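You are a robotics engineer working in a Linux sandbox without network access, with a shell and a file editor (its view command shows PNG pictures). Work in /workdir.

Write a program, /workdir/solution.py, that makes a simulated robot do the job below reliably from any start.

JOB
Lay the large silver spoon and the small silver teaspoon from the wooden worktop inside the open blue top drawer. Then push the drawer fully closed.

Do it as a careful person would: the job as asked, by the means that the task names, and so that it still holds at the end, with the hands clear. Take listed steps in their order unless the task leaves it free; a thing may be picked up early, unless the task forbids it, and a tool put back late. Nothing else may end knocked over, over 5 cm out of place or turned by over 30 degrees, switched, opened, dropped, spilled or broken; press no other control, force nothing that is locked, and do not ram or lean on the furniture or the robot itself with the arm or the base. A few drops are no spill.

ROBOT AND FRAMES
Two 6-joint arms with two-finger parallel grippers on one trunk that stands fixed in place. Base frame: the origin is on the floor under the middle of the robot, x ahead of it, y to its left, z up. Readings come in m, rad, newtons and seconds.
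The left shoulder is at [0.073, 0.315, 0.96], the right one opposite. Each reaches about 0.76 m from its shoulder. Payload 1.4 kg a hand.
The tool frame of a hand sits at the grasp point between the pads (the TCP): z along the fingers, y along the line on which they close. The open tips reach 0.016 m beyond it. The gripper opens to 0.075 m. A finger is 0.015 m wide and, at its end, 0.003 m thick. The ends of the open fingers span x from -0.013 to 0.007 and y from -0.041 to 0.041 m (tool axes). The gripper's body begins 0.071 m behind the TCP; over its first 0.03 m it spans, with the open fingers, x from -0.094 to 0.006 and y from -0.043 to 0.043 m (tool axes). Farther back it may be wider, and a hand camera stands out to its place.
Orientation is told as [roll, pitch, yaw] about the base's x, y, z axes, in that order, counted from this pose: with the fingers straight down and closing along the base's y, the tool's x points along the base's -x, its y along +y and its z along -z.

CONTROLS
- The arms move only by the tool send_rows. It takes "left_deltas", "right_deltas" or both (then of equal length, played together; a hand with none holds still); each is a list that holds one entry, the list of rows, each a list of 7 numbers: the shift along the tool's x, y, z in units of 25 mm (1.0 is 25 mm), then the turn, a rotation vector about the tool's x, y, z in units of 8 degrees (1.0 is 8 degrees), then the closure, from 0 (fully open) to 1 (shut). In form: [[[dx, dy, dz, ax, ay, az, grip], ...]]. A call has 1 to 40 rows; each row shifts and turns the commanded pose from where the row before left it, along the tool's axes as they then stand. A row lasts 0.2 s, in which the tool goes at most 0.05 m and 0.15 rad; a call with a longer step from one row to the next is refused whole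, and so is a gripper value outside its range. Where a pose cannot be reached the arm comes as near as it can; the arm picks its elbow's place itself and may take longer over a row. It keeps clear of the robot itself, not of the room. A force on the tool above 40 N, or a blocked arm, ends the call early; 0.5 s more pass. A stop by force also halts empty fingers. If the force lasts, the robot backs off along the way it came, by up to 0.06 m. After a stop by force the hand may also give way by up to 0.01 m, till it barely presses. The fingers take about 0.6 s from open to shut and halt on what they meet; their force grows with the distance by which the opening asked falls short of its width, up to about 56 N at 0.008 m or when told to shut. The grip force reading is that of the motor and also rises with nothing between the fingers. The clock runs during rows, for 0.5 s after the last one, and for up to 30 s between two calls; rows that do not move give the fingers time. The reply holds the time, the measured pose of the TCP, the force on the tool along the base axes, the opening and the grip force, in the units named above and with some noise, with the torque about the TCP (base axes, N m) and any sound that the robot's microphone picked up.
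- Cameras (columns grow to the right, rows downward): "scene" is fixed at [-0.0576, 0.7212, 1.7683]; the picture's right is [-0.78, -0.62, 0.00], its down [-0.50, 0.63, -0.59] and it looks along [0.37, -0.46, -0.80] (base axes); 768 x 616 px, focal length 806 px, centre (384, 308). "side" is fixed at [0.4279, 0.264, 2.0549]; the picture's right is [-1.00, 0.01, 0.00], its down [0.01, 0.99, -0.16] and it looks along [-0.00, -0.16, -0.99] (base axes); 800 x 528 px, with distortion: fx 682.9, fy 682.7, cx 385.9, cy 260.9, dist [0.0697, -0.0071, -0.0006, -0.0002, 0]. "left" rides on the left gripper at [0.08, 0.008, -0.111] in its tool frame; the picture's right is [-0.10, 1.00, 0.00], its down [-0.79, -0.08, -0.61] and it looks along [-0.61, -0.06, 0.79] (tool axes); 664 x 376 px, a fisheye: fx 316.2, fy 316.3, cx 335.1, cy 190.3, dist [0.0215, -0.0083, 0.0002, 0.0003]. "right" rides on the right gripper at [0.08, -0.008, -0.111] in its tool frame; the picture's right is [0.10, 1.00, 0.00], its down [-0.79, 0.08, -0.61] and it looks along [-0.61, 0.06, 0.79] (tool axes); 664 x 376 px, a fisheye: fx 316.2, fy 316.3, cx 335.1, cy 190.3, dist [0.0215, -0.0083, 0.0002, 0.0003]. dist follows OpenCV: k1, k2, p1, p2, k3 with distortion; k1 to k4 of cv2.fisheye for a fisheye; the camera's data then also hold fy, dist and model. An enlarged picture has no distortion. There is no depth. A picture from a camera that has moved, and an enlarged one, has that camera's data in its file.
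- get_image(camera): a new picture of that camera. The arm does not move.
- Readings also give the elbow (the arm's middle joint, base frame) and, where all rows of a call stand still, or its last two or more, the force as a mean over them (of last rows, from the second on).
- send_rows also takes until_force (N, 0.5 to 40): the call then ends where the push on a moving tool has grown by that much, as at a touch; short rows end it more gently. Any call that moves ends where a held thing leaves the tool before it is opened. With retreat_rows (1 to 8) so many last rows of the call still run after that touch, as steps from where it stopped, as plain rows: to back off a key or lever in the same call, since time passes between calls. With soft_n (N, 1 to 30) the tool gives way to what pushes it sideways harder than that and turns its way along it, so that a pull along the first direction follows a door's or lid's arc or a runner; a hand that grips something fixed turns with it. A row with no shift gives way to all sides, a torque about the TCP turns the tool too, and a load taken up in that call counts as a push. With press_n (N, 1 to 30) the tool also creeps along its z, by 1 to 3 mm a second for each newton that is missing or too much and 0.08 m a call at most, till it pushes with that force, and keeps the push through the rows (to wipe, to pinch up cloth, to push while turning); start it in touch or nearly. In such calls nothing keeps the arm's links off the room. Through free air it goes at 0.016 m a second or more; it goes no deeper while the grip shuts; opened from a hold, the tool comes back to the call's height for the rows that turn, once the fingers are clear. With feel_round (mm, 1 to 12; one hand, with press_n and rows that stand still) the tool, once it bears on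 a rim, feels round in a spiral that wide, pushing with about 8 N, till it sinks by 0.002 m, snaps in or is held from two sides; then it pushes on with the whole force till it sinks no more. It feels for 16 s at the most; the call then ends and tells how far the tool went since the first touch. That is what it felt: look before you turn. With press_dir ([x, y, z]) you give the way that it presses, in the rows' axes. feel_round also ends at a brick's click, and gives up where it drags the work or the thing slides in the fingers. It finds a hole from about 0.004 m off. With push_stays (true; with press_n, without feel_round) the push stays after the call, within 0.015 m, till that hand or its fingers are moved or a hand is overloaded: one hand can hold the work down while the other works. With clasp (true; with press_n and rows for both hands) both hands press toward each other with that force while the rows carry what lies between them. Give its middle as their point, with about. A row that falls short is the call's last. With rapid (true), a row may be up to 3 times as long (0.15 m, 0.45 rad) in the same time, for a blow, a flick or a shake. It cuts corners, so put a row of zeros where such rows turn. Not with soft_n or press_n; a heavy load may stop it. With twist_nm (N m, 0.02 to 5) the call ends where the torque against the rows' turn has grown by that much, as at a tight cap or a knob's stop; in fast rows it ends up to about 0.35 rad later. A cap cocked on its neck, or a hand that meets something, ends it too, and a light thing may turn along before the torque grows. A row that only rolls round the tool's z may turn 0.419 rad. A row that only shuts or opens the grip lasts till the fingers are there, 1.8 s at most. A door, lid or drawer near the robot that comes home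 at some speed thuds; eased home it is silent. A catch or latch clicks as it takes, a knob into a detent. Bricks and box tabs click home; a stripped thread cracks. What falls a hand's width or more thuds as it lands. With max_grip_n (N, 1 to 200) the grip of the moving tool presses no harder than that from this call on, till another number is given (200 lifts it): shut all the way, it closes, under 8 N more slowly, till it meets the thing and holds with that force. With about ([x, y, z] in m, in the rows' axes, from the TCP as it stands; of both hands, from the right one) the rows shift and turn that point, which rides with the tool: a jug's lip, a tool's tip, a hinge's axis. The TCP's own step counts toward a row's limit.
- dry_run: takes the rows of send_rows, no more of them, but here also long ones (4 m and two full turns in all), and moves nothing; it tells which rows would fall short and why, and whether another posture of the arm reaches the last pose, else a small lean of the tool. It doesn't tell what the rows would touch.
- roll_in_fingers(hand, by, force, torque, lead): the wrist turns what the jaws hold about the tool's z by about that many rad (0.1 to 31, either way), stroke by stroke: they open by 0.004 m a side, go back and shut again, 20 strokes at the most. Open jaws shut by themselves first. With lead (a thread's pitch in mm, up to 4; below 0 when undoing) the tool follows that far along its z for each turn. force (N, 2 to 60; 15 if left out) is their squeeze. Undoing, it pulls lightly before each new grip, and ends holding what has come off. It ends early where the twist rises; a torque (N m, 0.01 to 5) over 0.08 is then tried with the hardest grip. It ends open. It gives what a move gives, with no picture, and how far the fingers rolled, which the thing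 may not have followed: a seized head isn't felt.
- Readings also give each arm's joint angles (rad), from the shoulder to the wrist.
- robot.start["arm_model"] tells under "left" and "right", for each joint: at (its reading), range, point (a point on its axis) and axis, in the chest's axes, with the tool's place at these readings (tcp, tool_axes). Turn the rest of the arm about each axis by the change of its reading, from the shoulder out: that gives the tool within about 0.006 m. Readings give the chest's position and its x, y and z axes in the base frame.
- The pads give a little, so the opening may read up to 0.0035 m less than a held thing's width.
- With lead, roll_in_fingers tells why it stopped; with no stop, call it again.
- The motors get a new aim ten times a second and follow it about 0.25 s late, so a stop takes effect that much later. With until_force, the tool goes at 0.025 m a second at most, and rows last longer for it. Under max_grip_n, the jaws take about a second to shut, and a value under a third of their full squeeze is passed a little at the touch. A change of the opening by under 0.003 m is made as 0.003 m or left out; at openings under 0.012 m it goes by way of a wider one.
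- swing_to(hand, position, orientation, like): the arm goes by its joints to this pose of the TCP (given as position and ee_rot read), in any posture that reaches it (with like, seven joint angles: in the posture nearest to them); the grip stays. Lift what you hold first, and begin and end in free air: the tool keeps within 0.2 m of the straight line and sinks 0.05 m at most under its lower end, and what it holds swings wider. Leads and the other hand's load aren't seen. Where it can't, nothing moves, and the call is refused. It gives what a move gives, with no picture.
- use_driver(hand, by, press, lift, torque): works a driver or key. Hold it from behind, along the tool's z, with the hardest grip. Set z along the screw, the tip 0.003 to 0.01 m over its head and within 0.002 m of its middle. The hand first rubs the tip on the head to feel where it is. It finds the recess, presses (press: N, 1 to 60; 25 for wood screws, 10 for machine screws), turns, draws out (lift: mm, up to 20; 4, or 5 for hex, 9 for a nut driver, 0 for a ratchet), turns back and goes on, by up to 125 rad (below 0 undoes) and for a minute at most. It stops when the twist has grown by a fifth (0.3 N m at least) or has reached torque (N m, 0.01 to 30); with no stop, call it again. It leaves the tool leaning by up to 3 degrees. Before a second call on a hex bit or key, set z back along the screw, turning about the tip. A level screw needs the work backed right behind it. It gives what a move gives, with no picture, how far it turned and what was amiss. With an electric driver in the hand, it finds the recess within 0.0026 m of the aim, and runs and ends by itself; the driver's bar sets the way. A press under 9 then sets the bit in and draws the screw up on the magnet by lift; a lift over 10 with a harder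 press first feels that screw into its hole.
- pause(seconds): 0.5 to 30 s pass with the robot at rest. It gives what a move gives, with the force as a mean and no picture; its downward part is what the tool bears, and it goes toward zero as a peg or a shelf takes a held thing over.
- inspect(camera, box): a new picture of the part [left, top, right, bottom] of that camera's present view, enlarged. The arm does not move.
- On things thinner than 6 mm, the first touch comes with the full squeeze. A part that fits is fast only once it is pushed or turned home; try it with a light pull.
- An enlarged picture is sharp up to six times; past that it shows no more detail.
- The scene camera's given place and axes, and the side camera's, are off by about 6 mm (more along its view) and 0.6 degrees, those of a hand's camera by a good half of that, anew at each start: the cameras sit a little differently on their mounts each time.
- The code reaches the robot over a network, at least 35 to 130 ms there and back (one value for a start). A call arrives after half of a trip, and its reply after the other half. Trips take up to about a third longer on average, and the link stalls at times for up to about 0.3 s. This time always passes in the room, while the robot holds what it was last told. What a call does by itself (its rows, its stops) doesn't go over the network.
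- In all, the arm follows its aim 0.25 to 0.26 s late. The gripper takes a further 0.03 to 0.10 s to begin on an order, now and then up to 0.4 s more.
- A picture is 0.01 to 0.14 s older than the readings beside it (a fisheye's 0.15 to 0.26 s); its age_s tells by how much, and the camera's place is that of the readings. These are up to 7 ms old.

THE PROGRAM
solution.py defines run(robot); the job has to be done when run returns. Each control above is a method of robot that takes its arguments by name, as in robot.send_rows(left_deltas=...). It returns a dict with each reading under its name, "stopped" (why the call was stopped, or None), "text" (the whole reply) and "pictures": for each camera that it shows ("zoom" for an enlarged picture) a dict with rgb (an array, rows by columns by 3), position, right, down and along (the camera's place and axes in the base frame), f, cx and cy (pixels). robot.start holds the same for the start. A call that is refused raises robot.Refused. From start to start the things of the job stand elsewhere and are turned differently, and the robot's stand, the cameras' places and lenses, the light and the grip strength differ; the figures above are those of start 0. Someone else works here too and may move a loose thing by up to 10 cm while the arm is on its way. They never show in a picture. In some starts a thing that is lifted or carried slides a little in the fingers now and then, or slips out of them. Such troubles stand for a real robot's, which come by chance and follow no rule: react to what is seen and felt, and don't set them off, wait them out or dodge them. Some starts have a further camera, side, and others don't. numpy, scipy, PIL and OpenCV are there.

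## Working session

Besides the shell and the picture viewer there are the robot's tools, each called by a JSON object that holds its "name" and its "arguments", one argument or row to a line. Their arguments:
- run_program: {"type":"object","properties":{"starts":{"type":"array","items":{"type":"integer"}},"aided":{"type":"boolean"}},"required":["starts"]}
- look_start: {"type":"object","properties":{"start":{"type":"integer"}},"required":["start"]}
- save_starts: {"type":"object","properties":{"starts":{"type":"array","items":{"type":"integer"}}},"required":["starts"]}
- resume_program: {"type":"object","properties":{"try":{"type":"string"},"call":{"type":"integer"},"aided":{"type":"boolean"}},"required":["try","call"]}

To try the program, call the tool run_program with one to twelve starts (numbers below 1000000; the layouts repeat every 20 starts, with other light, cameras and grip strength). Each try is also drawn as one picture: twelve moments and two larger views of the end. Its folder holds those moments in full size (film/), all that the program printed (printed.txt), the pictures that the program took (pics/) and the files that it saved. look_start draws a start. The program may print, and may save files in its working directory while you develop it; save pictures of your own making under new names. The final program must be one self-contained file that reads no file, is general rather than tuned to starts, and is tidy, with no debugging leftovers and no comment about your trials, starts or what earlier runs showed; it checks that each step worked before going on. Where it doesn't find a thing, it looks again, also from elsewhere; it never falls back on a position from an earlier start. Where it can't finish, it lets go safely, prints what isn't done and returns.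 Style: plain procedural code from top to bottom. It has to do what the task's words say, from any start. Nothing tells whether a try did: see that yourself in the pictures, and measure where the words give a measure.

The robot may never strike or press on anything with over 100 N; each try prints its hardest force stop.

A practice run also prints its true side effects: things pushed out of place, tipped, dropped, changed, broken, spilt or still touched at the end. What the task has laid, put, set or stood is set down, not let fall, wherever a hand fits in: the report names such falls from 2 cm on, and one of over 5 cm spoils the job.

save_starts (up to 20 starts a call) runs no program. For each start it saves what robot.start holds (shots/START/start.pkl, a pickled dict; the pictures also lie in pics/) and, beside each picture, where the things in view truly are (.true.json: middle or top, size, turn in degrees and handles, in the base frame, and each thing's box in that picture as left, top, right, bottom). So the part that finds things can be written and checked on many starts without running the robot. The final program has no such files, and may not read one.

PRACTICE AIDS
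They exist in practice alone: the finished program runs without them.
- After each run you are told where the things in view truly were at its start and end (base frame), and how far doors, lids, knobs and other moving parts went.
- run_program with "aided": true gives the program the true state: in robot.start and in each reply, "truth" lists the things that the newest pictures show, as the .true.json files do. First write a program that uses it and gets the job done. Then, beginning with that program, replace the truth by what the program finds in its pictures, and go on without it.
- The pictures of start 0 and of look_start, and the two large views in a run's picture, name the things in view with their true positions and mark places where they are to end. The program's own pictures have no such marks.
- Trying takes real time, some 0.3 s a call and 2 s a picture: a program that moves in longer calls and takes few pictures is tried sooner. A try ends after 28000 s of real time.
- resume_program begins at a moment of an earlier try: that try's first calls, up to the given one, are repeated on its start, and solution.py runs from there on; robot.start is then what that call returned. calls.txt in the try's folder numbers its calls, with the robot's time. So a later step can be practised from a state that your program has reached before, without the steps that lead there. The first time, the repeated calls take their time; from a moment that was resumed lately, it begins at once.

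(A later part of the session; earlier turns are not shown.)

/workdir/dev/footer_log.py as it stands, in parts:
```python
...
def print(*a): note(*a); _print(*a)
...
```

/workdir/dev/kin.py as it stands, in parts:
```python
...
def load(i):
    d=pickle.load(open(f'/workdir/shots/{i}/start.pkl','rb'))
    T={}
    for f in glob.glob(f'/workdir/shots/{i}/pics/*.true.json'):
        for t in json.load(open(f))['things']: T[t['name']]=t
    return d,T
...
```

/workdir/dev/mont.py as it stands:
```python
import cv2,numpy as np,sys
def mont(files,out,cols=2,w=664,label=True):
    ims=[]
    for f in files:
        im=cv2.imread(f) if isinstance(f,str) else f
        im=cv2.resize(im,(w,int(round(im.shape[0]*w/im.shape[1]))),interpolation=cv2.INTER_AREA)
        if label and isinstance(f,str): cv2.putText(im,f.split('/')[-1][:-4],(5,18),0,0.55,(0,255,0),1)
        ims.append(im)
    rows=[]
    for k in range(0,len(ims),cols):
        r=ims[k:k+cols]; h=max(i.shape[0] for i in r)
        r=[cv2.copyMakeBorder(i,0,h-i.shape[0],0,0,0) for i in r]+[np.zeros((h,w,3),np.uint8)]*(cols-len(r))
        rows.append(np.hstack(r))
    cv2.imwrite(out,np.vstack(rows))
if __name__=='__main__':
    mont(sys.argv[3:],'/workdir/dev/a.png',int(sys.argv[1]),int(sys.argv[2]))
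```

```bash
cd /workdir/runs; grep -v "   look" 013_start211/trace.txt | grep -v "^  #" | cut -c1-190 | awk 'NR<16 || NR>50'; grep "stopped\|heard" 013_start211/trace.txt | cut -c1-250
```

```text
KITCHEN 0.132 [ 0.7187 -0.0336] -44.6 front -0.283 err [-1. 11.] 0.4
KITCHEN 0.030 [ 0.4732 -0.7037] 136.2 front -0.390 err [ 299. -637.] 181.2
KITCHEN 0.160 [ 0.7191 -0.032 ] -44.5 front -0.285 err [-2. 12.] 0.5
FIND top spo k[-202  125  911] y3.3 s0.58(0.50 0.52 0.63) err[-1 -2] 0.8 | tea k[-135    1  910] y180.1 s0.57(0.54 0.57 0.55) err[-2  0] 0.6
PLAN spoon cost 5.8 grasp a-0.27 t0 l44 room 0.025 to spo k[ -20 -195  760] y350.0
PLAN teaspoon cost 20.4 rake a0.33 l30 pull [-0.16  0.06]
FIND top spo k[-204  126  910] y2.9 s0.60(0.62 0.59 0.58) err[-4  0] 0.4
PLAN spoon cost 9.1 grasp a-0.27 t0 l46 room 0.019 to spo k[ -20 -175  760] y0.0
TRACK LOST spo k[-203  129  911] y3.4 s0.02(0.01 0.01 0.01) err[ 88 -41] 4.0 step [1.1 2.9 0.6] tip [-0.28 -3.11 29.96]
EVENT grip_spoon False o0.0261 spo k[-293  165  919] y359 t0 tea k[-137    2  917] y179 t0
FIND top tea k[-134    0  911] y180.4 s0.57(0.53 0.58 0.57) err[-3  2] 0.9 | spo k[-294  161  910] y0.9 s0.46(0.00 0.65 0.63) err[ 0 -3] 1.4
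PLAN spoon cost 6.2 grasp a-0.27 t0 l44 room 0.025 to spo k[ -20 -185  760] y350.0
PLAN teaspoon cost 20.4 rake a0.33 l30 pull [-0.16  0.06]
FIND top spo k[-299  165  912] y360.0 s0.61(0.58 0.59 0.62) err[-5  0] 0.5
PLAN spoon cost 7.4 grasp a-0.27 t0 l46 room 0.024 to spo k[ -20 -185  760] y350.0
FIND top tea k[-135    0  911] y180.1 s0.57(0.54 0.59 0.56) err[-2  2] 0.6 | spo k[-293  162  910] y0.4 s0.47(0.00 0.67 0.63) err[ 1 -2] 0.9
PLAN spoon cost 6.2 grasp a-0.27 t0 l44 room 0.025 to spo k[ -20 -175  760] y350.0
PLAN teaspoon cost 9.8 grasp a-0.23 t192 l46 room 0.030 to tea k[-100 -135  760] y148.0
FIND top spo k[-300  165  913] y0.1 s0.60(0.58 0.59 0.60) err[-6  0] 0.6
PLAN spoon cost 9.5 grasp a-0.27 t0 l46 room 0.019 to spo k[ -20 -165  760] y0.0
TRACK ok spo k[-300  165  911] y0.8 s0.47(0.53 0.55 0.39) err[-7  1] 1.3 step [-0.3  0.3 -1.8] tip [-0.27 -0.11 35.61]
TRACK LOST spo k[-300  163  909] y0.3 s0.17(0.39 0.21 0.09) err[-6 -1] 0.8 step [ 0.3 -1.8 -1.1] tip [-0.26  0.54  7.1 ]
EVENT grip_spoon False o0.0268 spo k[-293  165  919] y359 t0 tea k[-137    2  917] y179 t0
FIND top tea k[-133   -1  911] y180.2 s0.57(0.54 0.58 0.57) err[-3  2] 0.7 | spo k[-291  165  907] y0.5 s0.46(0.00 0.65 0.63) err[3 0] 1.0
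PLAN spoon cost 6.2 grasp a-0.27 t0 l44 room 0.025 to spo k[ -20 -195  760] y350.0
PLAN teaspoon cost 20.4 rake a0.33 l30 pull [-0.16  0.06]
FIND top spo k[-299  164  911] y359.8 s0.60(0.56 0.59 0.61) err[-6 -1] 0.4
PLAN spoon cost 7.4 grasp a-0.27 t0 l46 room 0.024 to spo k[ -20 -195  760] y350.0
TRACK ok spo k[-300  165  911] y1.3 s0.43(0.53 0.52 0.34) err[-7  1] 1.8 step [-0.6  1.2 -0.3] tip [-0.27 -0.06 31.57]
TRACK ok spo k[-301  164  910] y1.1 s0.24(0.42 0.27 0.16) err[-7  0] 1.6 step [-0.7 -0.8 -2.2] tip [-0.26  3.    8.08]
TRACK ok spo k[-299  164  909] y0.7 s0.25(0.40 0.25 0.17) err[-6  0] 1.2 step [ 1.4 -0.2 -0.8] tip [-0.28 -0.09  6.53]
EVENT grip_spoon True o0.0105 spo k[-293  165  919] y359 t0 tea k[-137    2  917] y179 t0
EVENT lay_spoon True o0.0266 spo k[  -4 -192  768] y347 t0 tea k[-137    2  917] y179 t0
FIND drawer 
FIND top tea k[-135    1  911] y180.0 s0.57(0.55 0.58 0.55) err[-2  1] 0.5
PLAN teaspoon cost 20.3 rake a0.33 l30 pull [-0.16  0.06]
FIND top tea k[-136    0  910] y180.0 s0.62(0.58 0.62 0.62) err[-1  2] 0.6
PLAN teaspoon cost 20.3 rake a0.33 l32 pull [-0.16  0.06]
TRACK ok tea k[-135    1  911] y180.3 s0.50(0.52 0.50 0.47) err[-2  1] 0.8 step [-0.9 -1.   0.4] tip [ 0.34  0.59 51.66]
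EVENT rake_spoon None o0.0000 spo k[  -4 -192  768] y347 t0 tea k[-281   65  920] y177 t14
FIND top 
FIND top tea k[-291   62  914] y179.9 s0.62(0.63 0.64 0.59) err[4 1] 1.5
PLAN teaspoon cost 8.5 grasp a-0.27 t180 l42 room 0.018 to tea k[-160 -165  760] y130.0
FIND top tea k[-294   63  915] y180.6 s0.60(0.61 0.66 0.54) err[6 0] 2.1
PLAN teaspoon cost 11.6 grasp a-0.27 t180 l46 room 0.015 to tea k[-120 -135  760] y160.0
TRACK ok tea k[-292   60  915] y180.6 s0.33(0.43 0.50 0.22) err[4 3] 2.2 step [-1.8  3.3 -0.1] tip [-0.26 -3.29 36.69]
TRACK ok tea k[-291   61  913] y180.7 s0.24(0.26 0.27 0.20) err[3 2] 2.3 step [-1. -1.  2.] tip [-0.27  0.32  3.83]
EVENT grip_spoon True o0.0065 spo k[  -4 -192  768] y347 t0 tea k[-288   63  917] y177 t13
EVENT lay_spoon False o0.0196 spo k[  -4 -192  768] y347 t0 tea k[-188   70  917] y142 t5
FIND drawer tea k[ 79 -20 764] y323.1 s0.53(0.41 0.58 0.55) err[307 112] -178.4 | spo k[  4  31 768] y147.6 s0.50(0.66 0.39 0.46) err[ 112 -192] 160.1
EVENT push_home True o0.0000 spo k[ -2 -98 768] y347 t4 tea k[-244   67  917] y168 t13
Done: both spoons lie in the drawer and it is shut.
grip- grip- grip- grip- grip- grip- grip- grip+ lay_+ rake grip+ lay_- push+ calls 231 t 403.2
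  #222 shut_drawer t387 p[0.5394, 0.171, 0.8432] F[-2.3, -1.3, 1.3] o0.0000 g40 stops so far: 1, the hardest at 45 N stopped in row 26 (left hand): the force on the tool passed its limit at 45 N (the readings are from after the stop); the commanded p
  #230 shut_drawer t395 p[0.5399, 0.171, 0.8425] F[-6.2, 2.0, 2.0] o0.0000 g40 stops so far: 2, the hardest at 60 N stopped in row 2 (left hand): the force on the tool passed its limit at 60 N (the readings are from after the stop); the commanded pos
```

```bash
cd /workdir/runs; grep -n "" 013_start211/trace.txt | sed -n '/EVENT grip_spoon True o0.0065/,$p' | grep -v "   look" | cut -d: -f2- | cut -c1-175 | head -40; grep -A3 "lay_spoon.*stopped" 013_start214/trace.txt | cut -c1-200; cd ../dev; python3 mont.py 3 664 $(ls ../runs/013_start211/ov*track.jpg | sed -n '3p;$p') $(ls ../runs/013_start211/ov*find.jpg | tail -1) $(ls ../runs/013_start200/ov*track.jpg | sed -n '1,2p;4p')  $(ls ../runs/013_start200/ov*find.jpg | sed -n '3p;6p') $(ls ../runs/013_start214/ov*find.jpg | sed -n '$p')
```

```text
EVENT grip_spoon True o0.0065 spo k[  -4 -192  768] y347 t0 tea k[-288   63  917] y177 t13
  #206 shift<rise<lay_spoon<g t349 p[0.5736, 0.1952, 0.963] F[-0.3, 0.6, -1.9] o0.0065 g51 
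  #207 lay_spoon<g<work_on_spoon<lay_spoons t351 p[0.6174, 0.1223, 0.976] F[-2.9, 0.5, -0.1] o0.0065 g51 
  #208 shift<lower_to_touch<lay_spoon<g t352 p[0.6161, 0.1223, 0.9509] F[9.1, -0.5, 0.8] o0.0065 g51 
  #209 shift<lower_to_touch<lay_spoon<g t353 p[0.6157, 0.1221, 0.9421] F[10.4, -1.6, 1.0] o0.0065 g51 
  #210 shift<lower_to_touch<lay_spoon<g t354 p[0.6158, 0.1216, 0.9342] F[12.6, -1.3, 1.5] o0.0065 g52 
  #211 shift<lower_to_touch<lay_spoon<g t356 p[0.617, 0.1212, 0.9288] F[8.1, -0.1, 1.3] o0.0063 g51 
  #212 shift<lower_to_touch<lay_spoon<g t357 p[0.6202, 0.1191, 0.9288] F[5.2, -0.9, 1.9] o0.0016 g51 
  #213 shift<ease_off<lay_spoon<g t360 p[0.6153, 0.1198, 0.9789] F[-3.2, 1.8, -1.0] o0.0016 g51 
  #214 set_opening<lay_spoon<g<work_on_spoon t361 p[0.6164, 0.1199, 0.9798] F[-1.1, 1.3, 0.8] o0.0196 g0 
EVENT lay_spoon False o0.0196 spo k[  -4 -192  768] y347 t0 tea k[-188   70  917] y142 t5
  #215 shift<rise<work_on_spoon<lay_spoons t362 p[0.6159, 0.1198, 0.9803] F[1.9, -0.1, 0.7] o0.0196 g0 
  #216 set_opening<spoons_in_view<work_on_spoon<lay t364 p[0.6142, 0.1197, 0.9757] F[2.6, 0.0, 0.7] o0.0747 g0 
  #217 travel<spoons_in_view<work_on_spoon<lay_spoo t366 p[0.5556, 0.2202, 0.9308] F[13.7, -1.7, 4.0] o0.0747 g0 
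  #218 get_image {'camera': 'left'}
FIND drawer tea k[ 79 -20 764] y323.1 s0.53(0.41 0.58 0.55) err[307 112] -178.4 | spo k[  4  31 768] y147.6 s0.50(0.66 0.39 0.46) err[ 112 -192] 160.1
  #219 set_opening<shut_drawer t371 p[0.5569, 0.2222, 0.9308] F[3.0, -0.3, 0.5] o0.0000 g39 
  #220 travel<shut_drawer t380 p[0.4042, 0.0372, 0.9425] F[0.7, 0.5, 1.6] o0.0000 g39 
  #221 shut_drawer t382 p[0.4108, 0.0338, 0.8471] F[-3.5, -2.7, 8.8] o0.0000 g39 
  #222 shut_drawer t387 p[0.5394, 0.171, 0.8432] F[-2.3, -1.3, 1.3] o0.0000 g40 stops so far: 1, the hardest at 45 N stopped in row 26 (left hand): the force on the tool passe
  #223 shift<push_home<g<shut_drawer t388 p[0.5398, 0.1706, 0.843] F[-7.1, -2.1, 1.4] o0.0000 g40 stops so far: 1, the hardest at 45 N
  #224 shift<push_home<g<shut_drawer t389 p[0.5404, 0.1711, 0.8426] F[-12.6, -4.0, 3.8] o0.0000 g39 stops so far: 1, the hardest at 45 N
  #225 shift<push_home<g<shut_drawer t390 p[0.5407, 0.1715, 0.8425] F[-16.1, -4.2, 3.6] o0.0000 g39 stops so far: 1, the hardest at 45 N
  #226 shift<push_home<g<shut_drawer t391 p[0.5414, 0.1724, 0.8424] F[-20.3, -4.0, 5.7] o0.0000 g40 stops so far: 1, the hardest at 45 N
  #227 shift<push_home<g<shut_drawer t392 p[0.5418, 0.1729, 0.8422] F[-24.3, -4.9, 6.8] o0.0000 g39 stops so far: 1, the hardest at 45 N
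  #228 shift<push_home<g<shut_drawer t394 p[0.542, 0.1731, 0.842] F[-30.5, -5.6, 8.3] o0.0000 g39 stops so far: 1, the hardest at 45 N
  #229 shift<push_home<g<shut_drawer t394 p[0.5421, 0.1737, 0.8421] F[-33.7, -6.1, 8.8] o0.0000 g40 stops so far: 1, the hardest at 45 N
EVENT push_home True o0.0000 spo k[ -2 -98 768] y347 t4 tea k[-244   67  917] y168 t13
  #230 shut_drawer t395 p[0.5399, 0.171, 0.8425] F[-6.2, 2.0, 2.0] o0.0000 g40 stops so far: 2, the hardest at 60 N stopped in row 2 (left hand): the force on the tool passed 
Done: both spoons lie in the drawer and it is shut.
  #231 travel t403 p[0.2898, 0.2433, 1.0719] F[-0.8, -1.1, -2.0] o0.0000 g39 stops so far: 2, the hardest at 60 N
grip- grip- grip- grip- grip- grip- grip- grip+ lay_+ rake grip+ lay_- push+ calls 231 t 403.2
  #56 lay_spoon<g<work_on_spoon<lay_spoons t102 p[0.4269, 0.3963, 0.9723] F[-0.1, 0.4, 1.2] o0.0000 g43 stopped in row 11 (left hand): the held thing left the tool; the commanded pose is now the measu
EVENT lay_spoon False o0.0000 spo k[ 59 -58 769] y1 t17 tea k[-35 -98 767] y1 t0
  #57 shift<rise<work_on_spoon<lay_spoons t103 p[0.4252, 0.3967, 0.979] F[-3.6, 0.3, -3.2] o0.0000 g43 
  #58 set_opening<spoons_in_view<work_on_spoon<lay t105 p[0.4254, 0.396, 0.9812] F[-2.2, -0.5, -2.2] o0.0750 g0 
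```

View /workdir/dev/a.png

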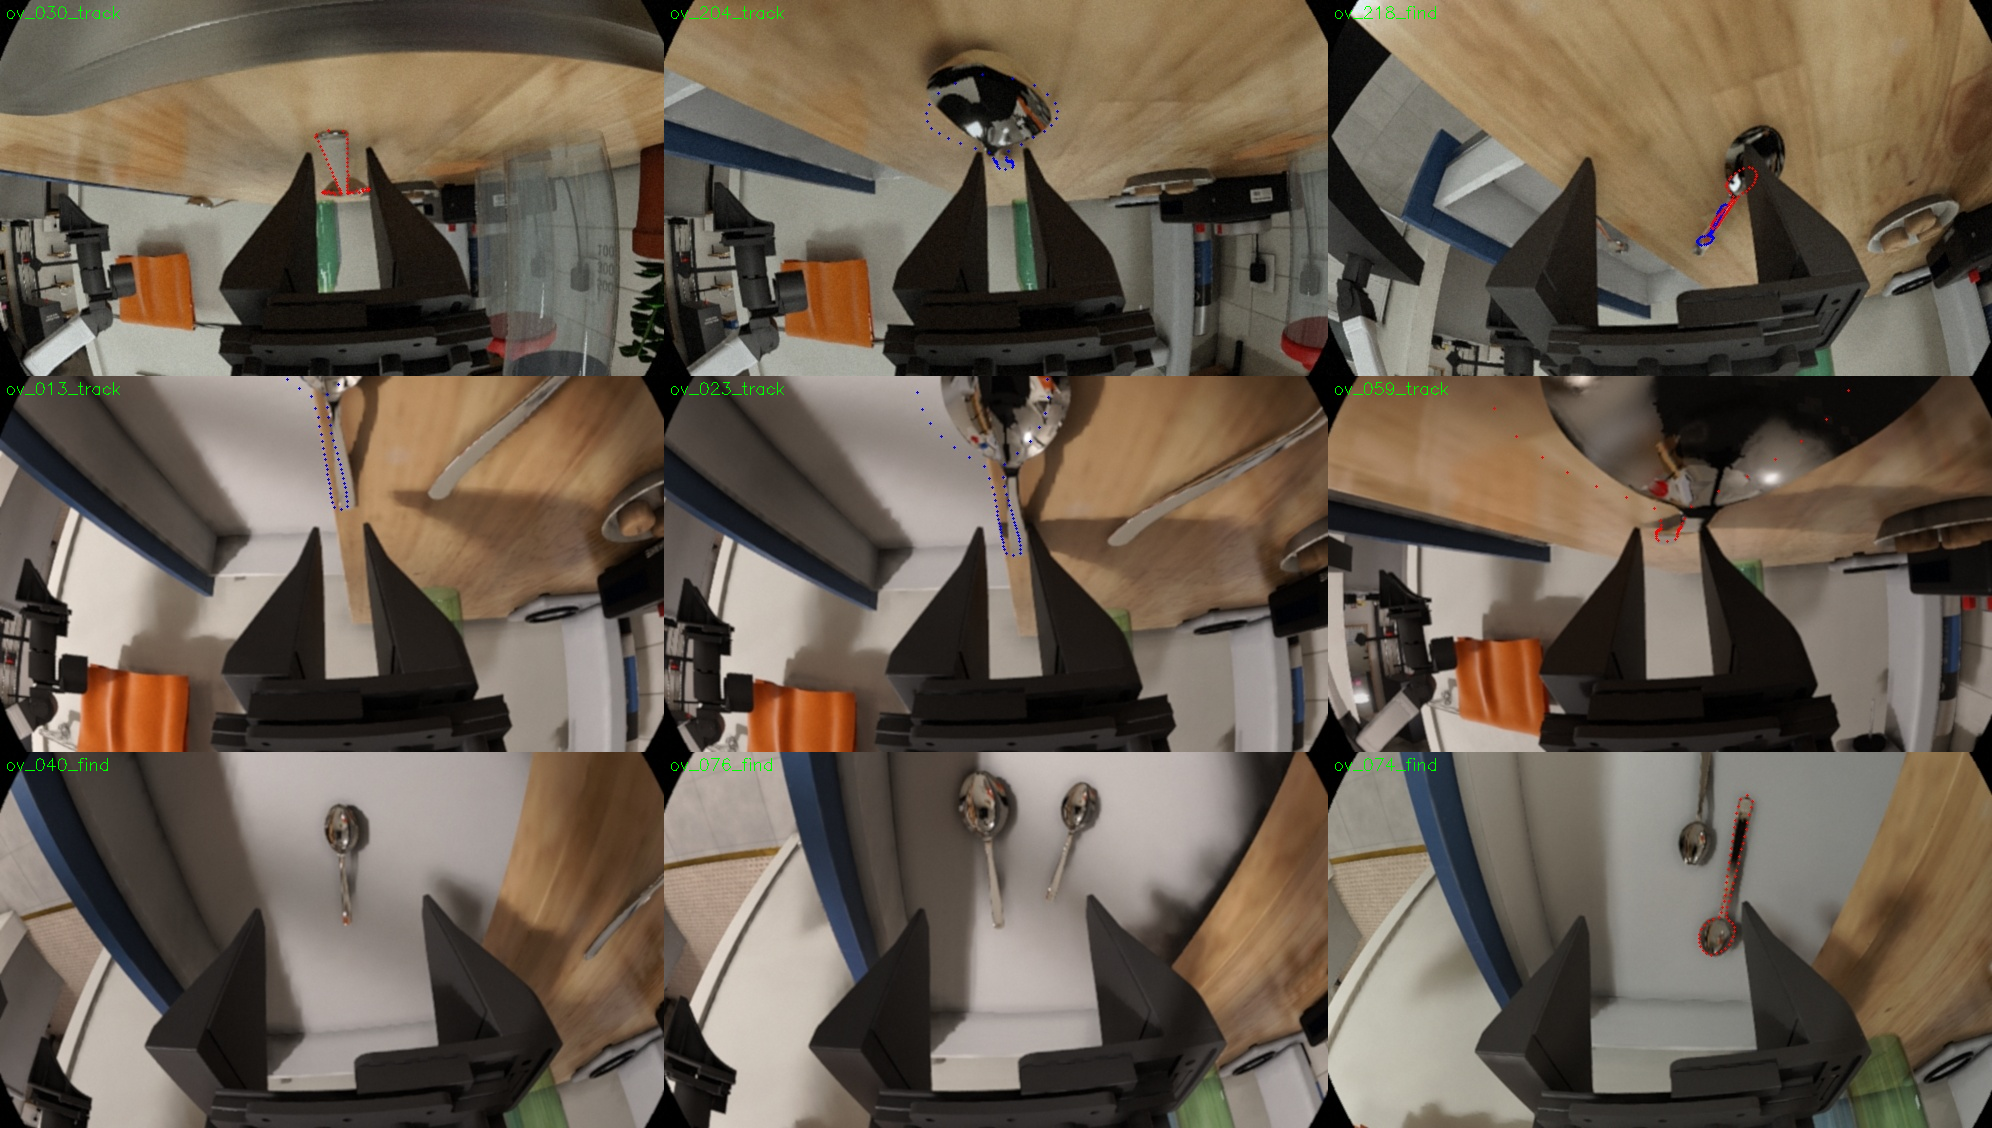

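```bash
cd /workdir/runs; python3 - <<'E'
import pickle,glob,re,collections
L=pickle.load(open('013_start211/log.pkl','rb'))
e=L[206]; print(e['n'],{k:v for k,v in e['r'].items() if not k.startswith(('left_','right_','chest','truth','text'))}); print([l for l in e['r']['text'].split('\n') if not l.startswith(('left_','right_','chest'))])
for f in glob.glob('*/log.pkl'):
    for e in pickle.load(open(f,'rb')):
        k=[k for k in e['r'] if 'short' in k or k.startswith('left ')]
        if k: print(f[:12],e['n'],e['who'][-3:],e['r'].get('stopped'),[(x,str(e['r'][x])[:150]) for x in k])
E
```

```text
207 {'stopped': None, 't': 350.9, 'left hand out of reach, approached as far as the arm can': "row 6 (row 6: the arm can't take that pose from this posture; short by 0.018 m and 0.07 rad)", "left joints allow a turn about the tool's z of": [1.396, 0.0]}
['t: 350.9', "left hand out of reach, approached as far as the arm can: row 6 (row 6: the arm can't take that pose from this posture; short by 0.018 m and 0.07 rad)", "left joints allow a turn about the tool's z of: [1.396, 0.0]"]
007_start1/l 1 ['follow', 'shift', 'aided'] None [("left joints allow a turn about the tool's z of", '[1.222, -3.142]')]
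007_start1/l 2 ['follow', 'travel', 'aided'] None [("left joints allow a turn about the tool's z of", '[2.269, -2.269]')]
007_start1/l 3 ['follow', 'set_opening', 'aided'] None [("left joints allow a turn about the tool's z of", '[2.269, -2.269]')]
007_start1/l 4 ['follow', 'travel', 'aided'] None [("left joints allow a turn about the tool's z of", '[1.047, -0.175]')]
007_start1/l 5 ['follow', 'shift', 'aided'] None [("left joints allow a turn about the tool's z of", '[1.047, -0.524]')]
007_start1/l 6 ['shift', 'lower_to_touch', 'aided'] None [("left joints allow a turn about the tool's z of", '[1.047, -0.698]')]
007_start1/l 7 ['shift', 'lower_to_touch', 'aided'] None [("left joints allow a turn about the tool's z of", '[1.047, -2.967]')]
007_start1/l 8 ['shift', 'lower_to_touch', 'aided'] None [("left joints allow a turn about the tool's z of", '[1.047, -2.967]')]
007_start1/l 9 ['shift', 'lower_to_touch', 'aided'] None [("left joints allow a turn about the tool's z of", '[1.047, -2.967]')]
007_start1/l 10 ['follow', 'shift', 'aided'] None [("left joints allow a turn about the tool's z of", '[1.047, -2.967]')]
007_start1/l 12 ['aided'] None [("left joints allow a turn about the tool's z of", '[1.047, -2.967]')]
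007_start1/l 13 ['follow', 'shift', 'aided'] None [("left joints allow a turn about the tool's z of", '[1.047, -0.524]')]
007_start1/l 15 ['follow', 'shift', 'aided'] None [("left joints allow a turn about the tool's z of", '[1.047, -2.967]')]
007_start1/l 16 ['follow', 'set_opening', 'aided'] None [("left joints allow a turn about the tool's z of", '[1.047, -2.967]')]
007_start1/l 17 ['follow', 'shift', 'aided'] None [("left joints allow a turn about the tool's z of", '[1.047, -0.349]')]
007_start1/l 18 ['follow', 'set_opening', 'aided'] None [("left joints allow a turn about the tool's z of", '[1.047, -0.349]')]
007_start1/l 19 ['send', 'follow', 'aided'] None [("left joints allow a turn about the tool's z of", '[1.047, -0.175]')]
007_start1/l 20 ['follow', 'shift', 'aided'] None [("left joints allow a turn about the tool's z of", '[1.047, -0.524]')]
007_start1/l 21 ['shift', 'lower_to_touch', 'aided'] None [("left joints allow a turn about the tool's z of", '[1.047, -0.873]')]
007_start1/l 22 ['shift', 'lower_to_touch', 'aided'] None [("left joints allow a turn about the tool's z of", '[1.047, -2.967]')]
007_start1/l 23 ['shift', 'lower_to_touch', 'aided'] None [("left joints allow a turn about the tool's z of", '[1.047, -2.967]')]
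007_start1/l 24 ['shift', 'lower_to_touch', 'aided'] None [("left joints allow a turn about the tool's z of", '[1.047, -2.967]')]
007_start1/l 25 ['follow', 'shift', 'aided'] None [("left joints allow a turn about the tool's z of", '[1.047, -2.967]')]
007_start1/l 27 ['aided'] None [("left joints allow a turn about the tool's z of", '[1.047, -2.967]')]
007_start1/l 28 ['follow', 'shift', 'aided'] None [("left joints allow a turn about the tool's z of", '[1.047, -0.524]')]
007_start1/l 30 ['follow', 'shift', 'aided'] None [("left joints allow a turn about the tool's z of", '[1.047, -2.967]')]
007_start1/l 31 ['follow', 'set_opening', 'aided'] None [("left joints allow a turn about the tool's z of", '[1.047, -2.967]')]
007_start1/l 32 ['follow', 'shift', 'aided'] None [("left joints allow a turn about the tool's z of", '[1.047, -0.175]')]
007_start1/l 33 ['follow', 'set_opening', 'aided'] None [("left joints allow a turn about the tool's z of", '[1.047, -0.175]')]
007_start1/l 34 ['send', 'follow', 'aided'] None [("left joints allow a turn about the tool's z of", '[1.047, -0.175]')]
007_start1/l 35 ['follow', 'shift', 'aided'] None [("left joints allow a turn about the tool's z of", '[1.047, -0.524]')]
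007_start1/l 36 ['shift', 'lower_to_touch', 'aided'] None [("left joints allow a turn about the tool's z of", '[1.047, -2.967]')]
007_start1/l 37 ['shift', 'lower_to_touch', 'aided'] None [("left joints allow a turn about the tool's z of", '[1.047, -2.967]')]
007_start1/l 38 ['shift', 'lower_to_touch', 'aided'] None [("left joints allow a turn about the tool's z of", '[1.047, -2.967]')]
007_start1/l 39 ['shift', 'lower_to_touch', 'aided'] None [("left joints allow a turn about the tool's z of", '[1.047, -2.967]')]
007_start1/l 40 ['follow', 'shift', 'aided'] None [("left joints allow a turn about the tool's z of", '[1.047, -2.967]')]
007_start1/l 42 ['aided'] None [("left joints allow a turn about the tool's z of", '[1.047, -2.967]')]
007_start1/l 43 ['follow', 'shift', 'aided'] stopped in row 6 (left hand): the held thing left the tool; the commanded pose is now the measured one [("left joints allow a turn about the tool's z of", '[1.047, -0.524]')]
007_start1/l 45 ['follow', 'shift', 'aided'] None [("left joints allow a turn about the tool's z of", '[1.047, -2.967]')]
007_start1/l 46 ['follow', 'set_opening', 'aided'] None [("left joints allow a turn about the tool's z of", '[1.047, -0.698]')]
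007_start1/l 47 ['follow', 'shift', 'aided'] None [("left joints allow a turn about the tool's z of", '[1.047, -0.349]')]
007_start1/l 48 ['follow', 'set_opening', 'aided'] None [("left joints allow a turn about the tool's z of", '[1.047, -0.349]')]
007_start1/l 49 ['send', 'follow', 'aided'] None [("left joints allow a turn about the tool's z of", '[1.047, -0.349]')]
007_start1/l 50 ['follow', 'shift', 'aided'] None [("left joints allow a turn about the tool's z of", '[1.047, -0.524]')]
007_start1/l 51 ['shift', 'lower_to_touch', 'aided'] None [("left joints allow a turn about the tool's z of", '[1.047, -0.873]')]
007_start1/l 52 ['shift', 'lower_to_touch', 'aided'] None [("left joints allow a turn about the tool's z of", '[1.047, -3.142]')]
007_start1/l 53 ['shift', 'lower_to_touch', 'aided'] None [("left joints allow a turn about the tool's z of", '[1.047, -3.142]')]
007_start1/l 54 ['shift', 'lower_to_touch', 'aided'] None [("left joints allow a turn about the tool's z of", '[1.047, -3.142]')]
007_start1/l 55 ['follow', 'shift', 'aided'] None [("left joints allow a turn about the tool's z of", '[1.047, -3.142]')]
007_start1/l 57 ['aided'] None [("left joints allow a turn about the tool's z of", '[1.047, -3.142]')]
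007_start1/l 58 ['follow', 'shift', 'aided'] None [("left joints allow a turn about the tool's z of", '[1.047, -0.524]')]
007_start1/l 60 ['follow', 'shift', 'aided'] None [("left joints allow a turn about the tool's z of", '[1.047, -3.142]')]
007_start1/l 61 ['follow', 'set_opening', 'aided'] None [("left joints allow a turn about the tool's z of", '[1.047, -3.142]')]
007_start1/l 62 ['follow', 'shift', 'aided'] None [("left joints allow a turn about the tool's z of", '[1.047, -0.175]')]
007_start1/l 63 ['follow', 'set_opening', 'aided'] None [("left joints allow a turn about the tool's z of", '[1.047, -0.175]')]
007_start1/l 64 ['send', 'follow', 'aided'] None [("left joints allow a turn about the tool's z of", '[0.873, -0.175]')]
007_start1/l 65 ['follow', 'shift', 'aided'] None [("left joints allow a turn about the tool's z of", '[0.873, -0.524]')]
007_start1/l 66 ['shift', 'lower_to_touch', 'aided'] None [("left joints allow a turn about the tool's z of", '[0.873, -0.873]')]
007_start1/l 67 ['shift', 'lower_to_touch', 'aided'] None [("left joints allow a turn about the tool's z of", '[0.873, -3.316]')]
007_start1/l 68 ['shift', 'lower_to_touch', 'aided'] None [("left joints allow a turn about the tool's z of", '[0.873, -3.316]')]
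007_start1/l 69 ['shift', 'lower_to_touch', 'aided'] None [("left joints allow a turn about the tool's z of", '[0.873, -3.316]')]
007_start1/l 70 ['follow', 'shift', 'aided'] None [("left joints allow a turn about the tool's z of", '[0.873, -3.316]')]
007_start1/l 72 ['aided'] None [("left joints allow a turn about the tool's z of", '[0.873, -3.316]')]
007_start1/l 73 ['follow', 'shift', 'aided'] None [("left joints allow a turn about the tool's z of", '[0.873, -0.524]')]
007_start1/l 75 ['follow', 'shift', 'aided'] None [("left joints allow a turn about the tool's z of", '[0.873, -3.316]')]
007_start1/l 76 ['follow', 'set_opening', 'aided'] None [("left joints allow a turn about the tool's z of", '[0.873, -3.316]')]
007_start1/l 77 ['follow', 'shift', 'aided'] None [("left joints allow a turn about the tool's z of", '[0.873, -0.175]')]
007_start1/l 78 ['follow', 'set_opening', 'aided'] None [("left joints allow a turn about the tool's z of", '[0.873, -0.175]')]
007_start1/l 79 ['send', 'follow', 'aided'] None [("left joints allow a turn about the tool's z of", '[0.873, -0.175]')]
007_start1/l 80 ['follow', 'shift', 'aided'] None [("left joints allow a turn about the tool's z of", '[0.873, -0.524]')]
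007_start1/l 81 ['shift', 'lower_to_touch', 'aided'] None [("left joints allow a turn about the tool's z of", '[0.873, -0.873]')]
007_start1/l 82 ['shift', 'lower_to_touch', 'aided'] None [("left joints allow a turn about the tool's z of", '[0.873, -3.316]')]
007_start1/l 83 ['shift', 'lower_to_touch', 'aided'] None [("left joints allow a turn about the tool's z of", '[0.873, -3.316]')]
007_start1/l 84 ['shift', 'lower_to_touch', 'aided'] None [("left joints allow a turn about the tool's z of", '[0.873, -3.316]')]
007_start1/l 85 ['follow', 'shift', 'aided'] None [("left joints allow a turn about the tool's z of", '[0.873, -3.316]')]
007_start1/l 87 ['aided'] None [("left joints allow a turn about the tool's z of", '[0.873, -3.316]')]
007_start1/l 88 ['follow', 'shift', 'aided'] None [("left joints allow a turn about the tool's z of", '[0.873, -0.524]')]
007_start1/l 90 ['follow', 'shift', 'aided'] None [("left joints allow a turn about the tool's z of", '[0.873, -3.316]')]
007_start1/l 91 ['follow', 'set_opening', 'aided'] None [("left joints allow a turn about the tool's z of", '[0.873, -3.316]')]
007_start1/l 92 ['follow', 'shift', 'aided'] None [("left joints allow a turn about the tool's z of", '[0.873, -0.175]')]
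007_start1/l 93 ['follow', 'set_opening', 'aided'] None [("left joints allow a turn about the tool's z of", '[0.873, -0.175]')]
007_start1/l 94 ['send', 'follow', 'aided'] None [("left joints allow a turn about the tool's z of", '[1.047, -0.349]')]
007_start1/l 95 ['follow', 'shift', 'aided'] None [("left joints allow a turn about the tool's z of", '[1.047, -0.698]')]
007_start1/l 96 ['shift', 'lower_to_touch', 'aided'] None [("left joints allow a turn about the tool's z of", '[1.047, -2.967]')]
007_start1/l 97 ['shift', 'lower_to_touch', 'aided'] None [("left joints allow a turn about the tool's z of", '[1.047, -2.967]')]
007_start1/l 98 ['shift', 'lower_to_touch', 'aided'] None [("left joints allow a turn about the tool's z of", '[1.047, -2.967]')]
007_start1/l 99 ['shift', 'lower_to_touch', 'aided'] None [("left joints allow a turn about the tool's z of", '[1.047, -2.967]')]
007_start1/l 100 ['follow', 'shift', 'aided'] None [("left joints allow a turn about the tool's z of", '[1.047, -2.967]')]
007_start1/l 102 ['aided'] None [("left joints allow a turn about the tool's z of", '[1.047, -2.967]')]
007_start1/l 103 ['follow', 'shift', 'aided'] None [("left joints allow a turn about the tool's z of", '[1.047, -0.524]')]
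007_start1/l 105 ['follow', 'shift', 'aided'] None [("left joints allow a turn about the tool's z of", '[1.047, -2.967]')]
007_start1/l 106 ['follow', 'set_opening', 'aided'] None [("left joints allow a turn about the tool's z of", '[1.047, -2.967]')]
007_start1/l 107 ['follow', 'shift', 'aided'] None [("left joints allow a turn about the tool's z of", '[1.047, -0.349]')]
007_start1/l 108 ['follow', 'shift', 'aided'] None [('left hand out of reach, approached as far as the arm can', "row 2 (row 2: the arm can't take that pose from this posture; short by 0.011 m and 0.0 rad)"), ("left joints allow a turn about the tool's z of", '[0.0, 0.0]')]
007_start1/l 109 ['follow', 'set_opening', 'aided'] None [("left joints allow a turn about the tool's z of", '[1.047, 0.0]')]
007_start1/l 110 ['follow', 'travel', 'aided'] None [("left joints allow a turn about the tool's z of", '[1.396, -2.618]')]
007_start1/l 111 ['follow', 'shift', 'aided'] None [("left joints allow a turn about the tool's z of", '[1.396, -2.618]')]
007_start1/l 112 ['shift', 'lower_to_touch', 'aided'] None [("left joints allow a turn about the tool's z of", '[1.396, -2.618]')]
007_start1/l 113 ['shift', 'lower_to_touch', 'aided'] None [("left joints allow a turn about the tool's z of", '[1.396, -2.618]')]
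007_start1/l 114 ['shift', 'lower_to_touch', 'aided'] None [("left joints allow a turn about the tool's z of", '[1.396, -2.618]')]
007_start1/l 115 ['shift', 'lower_to_touch', 'aided'] None [("left joints allow a turn about the tool's z of", '[1.396, -2.618]')]
007_start1/l 116 ['follow', 'shift', 'aided'] None [("left joints allow a turn about the tool's z of", '[1.396, -2.618]')]
007_start1/l 118 ['aided'] None [("left joints allow a turn about the tool's z of", '[1.396, -2.618]')]
007_start1/l 119 ['follow', 'shift', 'aided'] None [("left joints allow a turn about the tool's z of", '[1.396, -2.618]')]
007_start1/l 121 ['follow', 'shift', 'aided'] None [("left joints allow a turn about the tool's z of", '[1.396, -2.618]')]
007_start1/l 122 ['follow', 'set_opening', 'aided'] None [("left joints allow a turn about the tool's z of", '[1.396, -2.618]')]
007_start1/l 123 ['follow', 'shift', 'aided'] None [("left joints allow a turn about the tool's z of", '[1.396, -2.618]')]
007_start1/l 124 ['follow', 'set_opening', 'aided'] None [("left joints allow a turn about the tool's z of", '[1.396, -2.618]')]
007_start1/l 125 ['send', 'follow', 'aided'] None [("left joints allow a turn about the tool's z of", '[1.396, -2.618]')]
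007_start1/l 126 ['follow', 'shift', 'aided'] None [("left joints allow a turn about the tool's z of", '[1.396, -2.618]')]
007_start1/l 127 ['shift', 'lower_to_touch', 'aided'] None [("left joints allow a turn about the tool's z of", '[1.396, -2.618]')]
007_start1/l 128 ['shift', 'lower_to_touch', 'aided'] None [("left joints allow a turn about the tool's z of", '[1.396, -2.618]')]
007_start1/l 129 ['shift', 'lower_to_touch', 'aided'] None [("left joints allow a turn about the tool's z of", '[1.396, -2.618]')]
007_start1/l 130 ['shift', 'lower_to_touch', 'aided'] None [("left joints allow a turn about the tool's z of", '[1.396, -2.618]')]
007_start1/l 131 ['follow', 'shift', 'aided'] None [("left joints allow a turn about the tool's z of", '[1.396, -2.618]')]
< truncated lines 118-990 >
...shift', 'aided'] None [("left joints allow a turn about the tool's z of", '[0.349, -3.665]')]
012_start117 73 ['follow', 'shift', 'aided'] None [("left joints allow a turn about the tool's z of", '[0.349, -3.665]')]
011_start117 1 ['follow', 'shift', 'aided'] None [("left joints allow a turn about the tool's z of", '[2.094, -2.094]')]
011_start117 3 ['follow', 'set_opening', 'aided'] None [("left joints allow a turn about the tool's z of", '[2.094, -2.094]')]
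011_start117 4 ['follow', 'travel', 'aided'] None [("left joints allow a turn about the tool's z of", '[1.047, -2.967]')]
011_start117 6 ['send', 'follow', 'aided'] None [("left joints allow a turn about the tool's z of", '[1.047, -0.175]')]
011_start117 8 ['shift', 'lower_to_touch', 'aided'] None [("left joints allow a turn about the tool's z of", '[1.047, -0.349]')]
011_start117 9 ['shift', 'lower_to_touch', 'aided'] None [("left joints allow a turn about the tool's z of", '[1.047, -0.524]')]
011_start117 10 ['shift', 'lower_to_touch', 'aided'] None [("left joints allow a turn about the tool's z of", '[1.047, -0.873]')]
011_start117 11 ['shift', 'lower_to_touch', 'aided'] None [("left joints allow a turn about the tool's z of", '[1.047, -2.967]')]
011_start117 14 ['follow', 'shift', 'aided'] None [("left joints allow a turn about the tool's z of", '[1.047, -2.967]')]
011_start117 15 ['follow', 'shift', 'aided'] None [("left joints allow a turn about the tool's z of", '[1.047, -3.142]')]
011_start117 17 ['follow', 'shift', 'aided'] None [("left joints allow a turn about the tool's z of", '[1.047, -3.142]')]
013_start200 1 ['follow', 'shift', 'rise'] None [("left joints allow a turn about the tool's z of", '[1.047, -3.142]')]
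013_start200 3 ['follow', 'travel', 'locate_drawer'] None [("left joints allow a turn about the tool's z of", '[2.269, -2.269]')]
013_start200 5 ['spoons_in_view', 'search', 'lay_spoons'] None [("left joints allow a turn about the tool's z of", '[2.094, -2.094]')]
013_start200 7 ['spoons_in_view', 'work_on_spoon', 'lay_spoons'] None [("left joints allow a turn about the tool's z of", '[1.396, -2.793]')]
013_start200 9 ['grip_spoon', 'g', 'work_on_spoon'] None [("left joints allow a turn about the tool's z of", '[1.396, -2.793]')]
013_start200 10 ['grip_spoon', 'g', 'work_on_spoon'] None [("left joints allow a turn about the tool's z of", '[1.222, -0.349]')]
013_start200 11 ['hover_over', 'grip_spoon', 'g'] None [("left joints allow a turn about the tool's z of", '[1.222, -2.793]')]
013_start200 12 ['settle_at', 'hover_over', 'grip_spoon'] None [("left joints allow a turn about the tool's z of", '[1.222, -2.793]')]
013_start200 14 ['land', 'grip_spoon', 'g'] None [("left joints allow a turn about the tool's z of", '[1.396, -2.793]')]
013_start200 15 ['settle_at', 'land', 'grip_spoon'] None [("left joints allow a turn about the tool's z of", '[1.396, -2.793]')]
013_start200 16 ['settle_at', 'land', 'grip_spoon'] None [("left joints allow a turn about the tool's z of", '[1.396, -2.793]')]
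013_start200 17 ['settle_at', 'land', 'grip_spoon'] None [("left joints allow a turn about the tool's z of", '[1.396, -2.793]')]
013_start200 18 ['lower_to_touch', 'land', 'grip_spoon'] None [("left joints allow a turn about the tool's z of", '[1.396, -2.793]')]
013_start200 19 ['lower_to_touch', 'land', 'grip_spoon'] None [("left joints allow a turn about the tool's z of", '[1.396, -2.793]')]
013_start200 20 ['lower_to_touch', 'land', 'grip_spoon'] None [("left joints allow a turn about the tool's z of", '[1.396, -2.793]')]
013_start200 21 ['lower_to_touch', 'land', 'grip_spoon'] None [("left joints allow a turn about the tool's z of", '[1.396, -2.793]')]
013_start200 22 ['ease_off', 'grip_spoon', 'g'] None [("left joints allow a turn about the tool's z of", '[1.396, -2.793]')]
013_start200 24 ['grip_spoon', 'g', 'work_on_spoon'] None [("left joints allow a turn about the tool's z of", '[1.396, -2.793]')]
013_start200 25 ['rise', 'lay_spoon', 'g'] None [("left joints allow a turn about the tool's z of", '[1.396, -2.793]')]
013_start200 26 ['g', 'work_on_spoon', 'lay_spoons'] None [("left joints allow a turn about the tool's z of", '[1.571, -2.618]')]
013_start200 27 ['lower_to_touch', 'lay_spoon', 'g'] None [("left joints allow a turn about the tool's z of", '[1.571, -2.618]')]
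013_start200 28 ['lower_to_touch', 'lay_spoon', 'g'] None [("left joints allow a turn about the tool's z of", '[1.571, -2.618]')]
013_start200 29 ['lower_to_touch', 'lay_spoon', 'g'] None [("left joints allow a turn about the tool's z of", '[1.571, -2.618]')]
013_start200 30 ['lower_to_touch', 'lay_spoon', 'g'] None [("left joints allow a turn about the tool's z of", '[1.571, -2.618]')]
013_start200 31 ['lower_to_touch', 'lay_spoon', 'g'] None [("left joints allow a turn about the tool's z of", '[1.571, -2.618]')]
013_start200 32 ['lower_to_touch', 'lay_spoon', 'g'] None [("left joints allow a turn about the tool's z of", '[1.571, -2.618]')]
013_start200 33 ['lower_to_touch', 'lay_spoon', 'g'] None [("left joints allow a turn about the tool's z of", '[1.571, -2.618]')]
013_start200 34 ['lower_to_touch', 'lay_spoon', 'g'] None [("left joints allow a turn about the tool's z of", '[1.571, -2.618]')]
013_start200 35 ['ease_off', 'lay_spoon', 'g'] None [("left joints allow a turn about the tool's z of", '[1.571, -2.618]')]
013_start200 36 ['lay_spoon', 'g', 'work_on_spoon'] None [("left joints allow a turn about the tool's z of", '[1.571, -2.618]')]
013_start200 37 ['rise', 'work_on_spoon', 'lay_spoons'] None [("left joints allow a turn about the tool's z of", '[1.571, -2.618]')]
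013_start200 38 ['spoons_in_view', 'work_on_spoon', 'lay_spoons'] None [("left joints allow a turn about the tool's z of", '[1.571, -2.618]')]
013_start200 39 ['spoons_in_view', 'work_on_spoon', 'lay_spoons'] None [("left joints allow a turn about the tool's z of", '[1.571, -2.618]')]
013_start200 41 ['spoons_in_view', 'search', 'lay_spoons'] None [("left joints allow a turn about the tool's z of", '[2.094, -2.094]')]
013_start200 43 ['spoons_in_view', 'work_on_spoon', 'lay_spoons'] None [("left joints allow a turn about the tool's z of", '[0.873, -0.524]')]
013_start200 45 ['grip_spoon', 'g', 'work_on_spoon'] None [("left joints allow a turn about the tool's z of", '[0.873, -0.524]')]
013_start200 46 ['grip_spoon', 'g', 'work_on_spoon'] None [("left joints allow a turn about the tool's z of", '[1.047, -0.175]')]
013_start200 47 ['hover_over', 'grip_spoon', 'g'] None [("left joints allow a turn about the tool's z of", '[1.047, -0.524]')]
013_start200 48 ['settle_at', 'hover_over', 'grip_spoon'] None [("left joints allow a turn about the tool's z of", '[1.047, -0.524]')]
013_start200 49 ['settle_at', 'hover_over', 'grip_spoon'] None [("left joints allow a turn about the tool's z of", '[1.047, -0.524]')]
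013_start200 51 ['land', 'grip_spoon', 'g'] None [("left joints allow a turn about the tool's z of", '[1.047, -3.142]')]
013_start200 52 ['settle_at', 'land', 'grip_spoon'] None [("left joints allow a turn about the tool's z of", '[1.047, -0.698]')]
013_start200 53 ['settle_at', 'land', 'grip_spoon'] None [("left joints allow a turn about the tool's z of", '[1.047, -0.698]')]
013_start200 54 ['lower_to_touch', 'land', 'grip_spoon'] None [("left joints allow a turn about the tool's z of", '[1.047, -3.142]')]
013_start200 55 ['lower_to_touch', 'land', 'grip_spoon'] None [("left joints allow a turn about the tool's z of", '[1.047, -3.142]')]
013_start200 56 ['lower_to_touch', 'land', 'grip_spoon'] None [("left joints allow a turn about the tool's z of", '[1.047, -3.142]')]
013_start200 57 ['lower_to_touch', 'land', 'grip_spoon'] None [("left joints allow a turn about the tool's z of", '[1.047, -3.142]')]
013_start200 58 ['ease_off', 'grip_spoon', 'g'] None [("left joints allow a turn about the tool's z of", '[1.047, -3.142]')]
013_start200 60 ['grip_spoon', 'g', 'work_on_spoon'] None [("left joints allow a turn about the tool's z of", '[1.047, -3.142]')]
013_start200 61 ['rise', 'lay_spoon', 'g'] None [("left joints allow a turn about the tool's z of", '[1.047, -0.524]')]
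013_start200 62 ['g', 'work_on_spoon', 'lay_spoons'] None [("left joints allow a turn about the tool's z of", '[1.92, -2.269]')]
013_start200 63 ['lower_to_touch', 'lay_spoon', 'g'] None [("left joints allow a turn about the tool's z of", '[1.92, -2.269]')]
013_start200 64 ['lower_to_touch', 'lay_spoon', 'g'] None [("left joints allow a turn about the tool's z of", '[1.92, -2.269]')]
013_start200 65 ['lower_to_touch', 'lay_spoon', 'g'] None [("left joints allow a turn about the tool's z of", '[1.92, -2.269]')]
013_start200 66 ['lower_to_touch', 'lay_spoon', 'g'] None [("left joints allow a turn about the tool's z of", '[1.92, -2.269]')]
013_start200 67 ['lower_to_touch', 'lay_spoon', 'g'] None [("left joints allow a turn about the tool's z of", '[1.92, -2.269]')]
013_start200 68 ['lower_to_touch', 'lay_spoon', 'g'] None [("left joints allow a turn about the tool's z of", '[1.92, -2.269]')]
013_start200 69 ['lower_to_touch', 'lay_spoon', 'g'] None [("left joints allow a turn about the tool's z of", '[1.92, -2.269]')]
013_start200 70 ['lower_to_touch', 'lay_spoon', 'g'] None [("left joints allow a turn about the tool's z of", '[1.92, -2.269]')]
013_start200 71 ['ease_off', 'lay_spoon', 'g'] None [("left joints allow a turn about the tool's z of", '[1.92, -2.269]')]
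013_start200 72 ['lay_spoon', 'g', 'work_on_spoon'] None [("left joints allow a turn about the tool's z of", '[1.92, -2.269]')]
013_start200 73 ['rise', 'work_on_spoon', 'lay_spoons'] None [("left joints allow a turn about the tool's z of", '[1.92, -2.269]')]
013_start200 74 ['spoons_in_view', 'work_on_spoon', 'lay_spoons'] None [("left joints allow a turn about the tool's z of", '[1.92, -2.269]')]
013_start200 75 ['spoons_in_view', 'work_on_spoon', 'lay_spoons'] None [("left joints allow a turn about the tool's z of", '[1.92, -2.269]')]
013_start200 77 ['follow', 'set_opening', 'shut_drawer'] None [("left joints allow a turn about the tool's z of", '[1.92, -2.269]')]
013_start200 78 ['follow', 'travel', 'shut_drawer'] None [("left joints allow a turn about the tool's z of", '[2.094, -2.094]')]
013_start200 79 ['send', 'follow', 'shut_drawer'] None [("left joints allow a turn about the tool's z of", '[0.873, -0.698]')]
013_start200 80 ['send', 'follow', 'shut_drawer'] None [("left joints allow a turn about the tool's z of", '[0.873, -3.316]')]
013_start200 81 ['push_home', 'g', 'shut_drawer'] None [("left joints allow a turn about the tool's z of", '[0.873, -3.316]')]
013_start200 82 ['push_home', 'g', 'shut_drawer'] None [("left joints allow a turn about the tool's z of", '[0.873, -3.316]')]
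013_start200 83 ['push_home', 'g', 'shut_drawer'] None [("left joints allow a turn about the tool's z of", '[0.873, -3.316]')]
013_start200 84 ['push_home', 'g', 'shut_drawer'] None [("left joints allow a turn about the tool's z of", '[0.873, -3.316]')]
013_start200 85 ['push_home', 'g', 'shut_drawer'] None [("left joints allow a turn about the tool's z of", '[0.873, -3.316]')]
013_start200 86 ['push_home', 'g', 'shut_drawer'] None [("left joints allow a turn about the tool's z of", '[0.698, -3.316]')]
013_start200 87 ['push_home', 'g', 'shut_drawer'] None [("left joints allow a turn about the tool's z of", '[0.698, -3.316]')]
013_start200 88 ['push_home', 'g', 'shut_drawer'] None [("left joints allow a turn about the tool's z of", '[0.698, -3.316]')]
013_start200 89 ['send', 'follow', 'shut_drawer'] None [("left joints allow a turn about the tool's z of", '[2.094, -2.094]')]
013_start200 90 ['send', 'follow', 'travel'] None [("left joints allow a turn about the tool's z of", '[2.269, -2.269]')]
009_start107 1 ['follow', 'shift', 'aided'] None [("left joints allow a turn about the tool's z of", '[1.047, -3.142]')]
009_start107 2 ['follow', 'travel', 'aided'] None [("left joints allow a turn about the tool's z of", '[2.269, -2.269]')]
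009_start107 8 ['follow', 'travel', 'aided'] None [("left joints allow a turn about the tool's z of", '[2.094, -2.094]')]
009_start107 10 ['follow', 'travel', 'aided'] None [("left joints allow a turn about the tool's z of", '[2.094, -2.094]')]
009_start107 12 ['follow', 'travel', 'aided'] None [("left joints allow a turn about the tool's z of", '[2.094, -2.094]')]
009_start107 14 ['follow', 'set_opening', 'aided'] None [("left joints allow a turn about the tool's z of", '[2.094, -2.094]')]
009_start107 15 ['follow', 'travel', 'aided'] None [("left joints allow a turn about the tool's z of", '[1.222, -2.793]')]
009_start107 17 ['send', 'follow', 'aided'] None [("left joints allow a turn about the tool's z of", '[1.396, -2.793]')]
009_start107 19 ['follow', 'set_opening', 'aided'] None [("left joints allow a turn about the tool's z of", '[1.396, -2.793]')]
009_start107 20 ['send', 'follow', 'aided'] None [("left joints allow a turn about the tool's z of", '[1.396, -0.175]')]
009_start107 22 ['shift', 'lower_to_touch', 'aided'] None [("left joints allow a turn about the tool's z of", '[1.396, -0.524]')]
009_start107 23 ['shift', 'lower_to_touch', 'aided'] None [("left joints allow a turn about the tool's z of", '[1.396, -2.618]')]
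009_start107 24 ['shift', 'lower_to_touch', 'aided'] None [("left joints allow a turn about the tool's z of", '[1.396, -2.618]')]
009_start107 26 ['follow', 'shift', 'aided'] None [("left joints allow a turn about the tool's z of", '[1.396, -0.175]')]
009_start107 27 ['follow', 'shift', 'aided'] None [("left joints allow a turn about the tool's z of", '[1.396, -2.793]')]
009_start107 28 ['follow', 'set_opening', 'aided'] None [("left joints allow a turn about the tool's z of", '[1.396, -2.793]')]
009_start107 29 ['follow', 'travel', 'aided'] None [("left joints allow a turn about the tool's z of", '[1.222, -2.967]')]
009_start107 31 ['send', 'follow', 'aided'] None [("left joints allow a turn about the tool's z of", '[1.222, -2.967]')]
009_start107 33 ['follow', 'set_opening', 'aided'] None [("left joints allow a turn about the tool's z of", '[1.222, -2.967]')]
009_start107 34 ['send', 'follow', 'aided'] None [("left joints allow a turn about the tool's z of", '[1.396, -2.793]')]
009_start107 36 ['shift', 'lower_to_touch', 'aided'] None [("left joints allow a turn about the tool's z of", '[1.396, -2.793]')]
009_start107 37 ['shift', 'lower_to_touch', 'aided'] None [("left joints allow a turn about the tool's z of", '[1.396, -2.793]')]
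009_start107 38 ['shift', 'lower_to_touch', 'aided'] None [("left joints allow a turn about the tool's z of", '[1.396, -2.793]')]
009_start107 39 ['shift', 'lower_to_touch', 'aided'] None [("left joints allow a turn about the tool's z of", '[1.396, -2.793]')]
009_start107 41 ['follow', 'shift', 'aided'] None [("left joints allow a turn about the tool's z of", '[1.222, -2.793]')]
009_start107 42 ['follow', 'shift', 'aided'] None [("left joints allow a turn about the tool's z of", '[1.222, -2.967]')]
```

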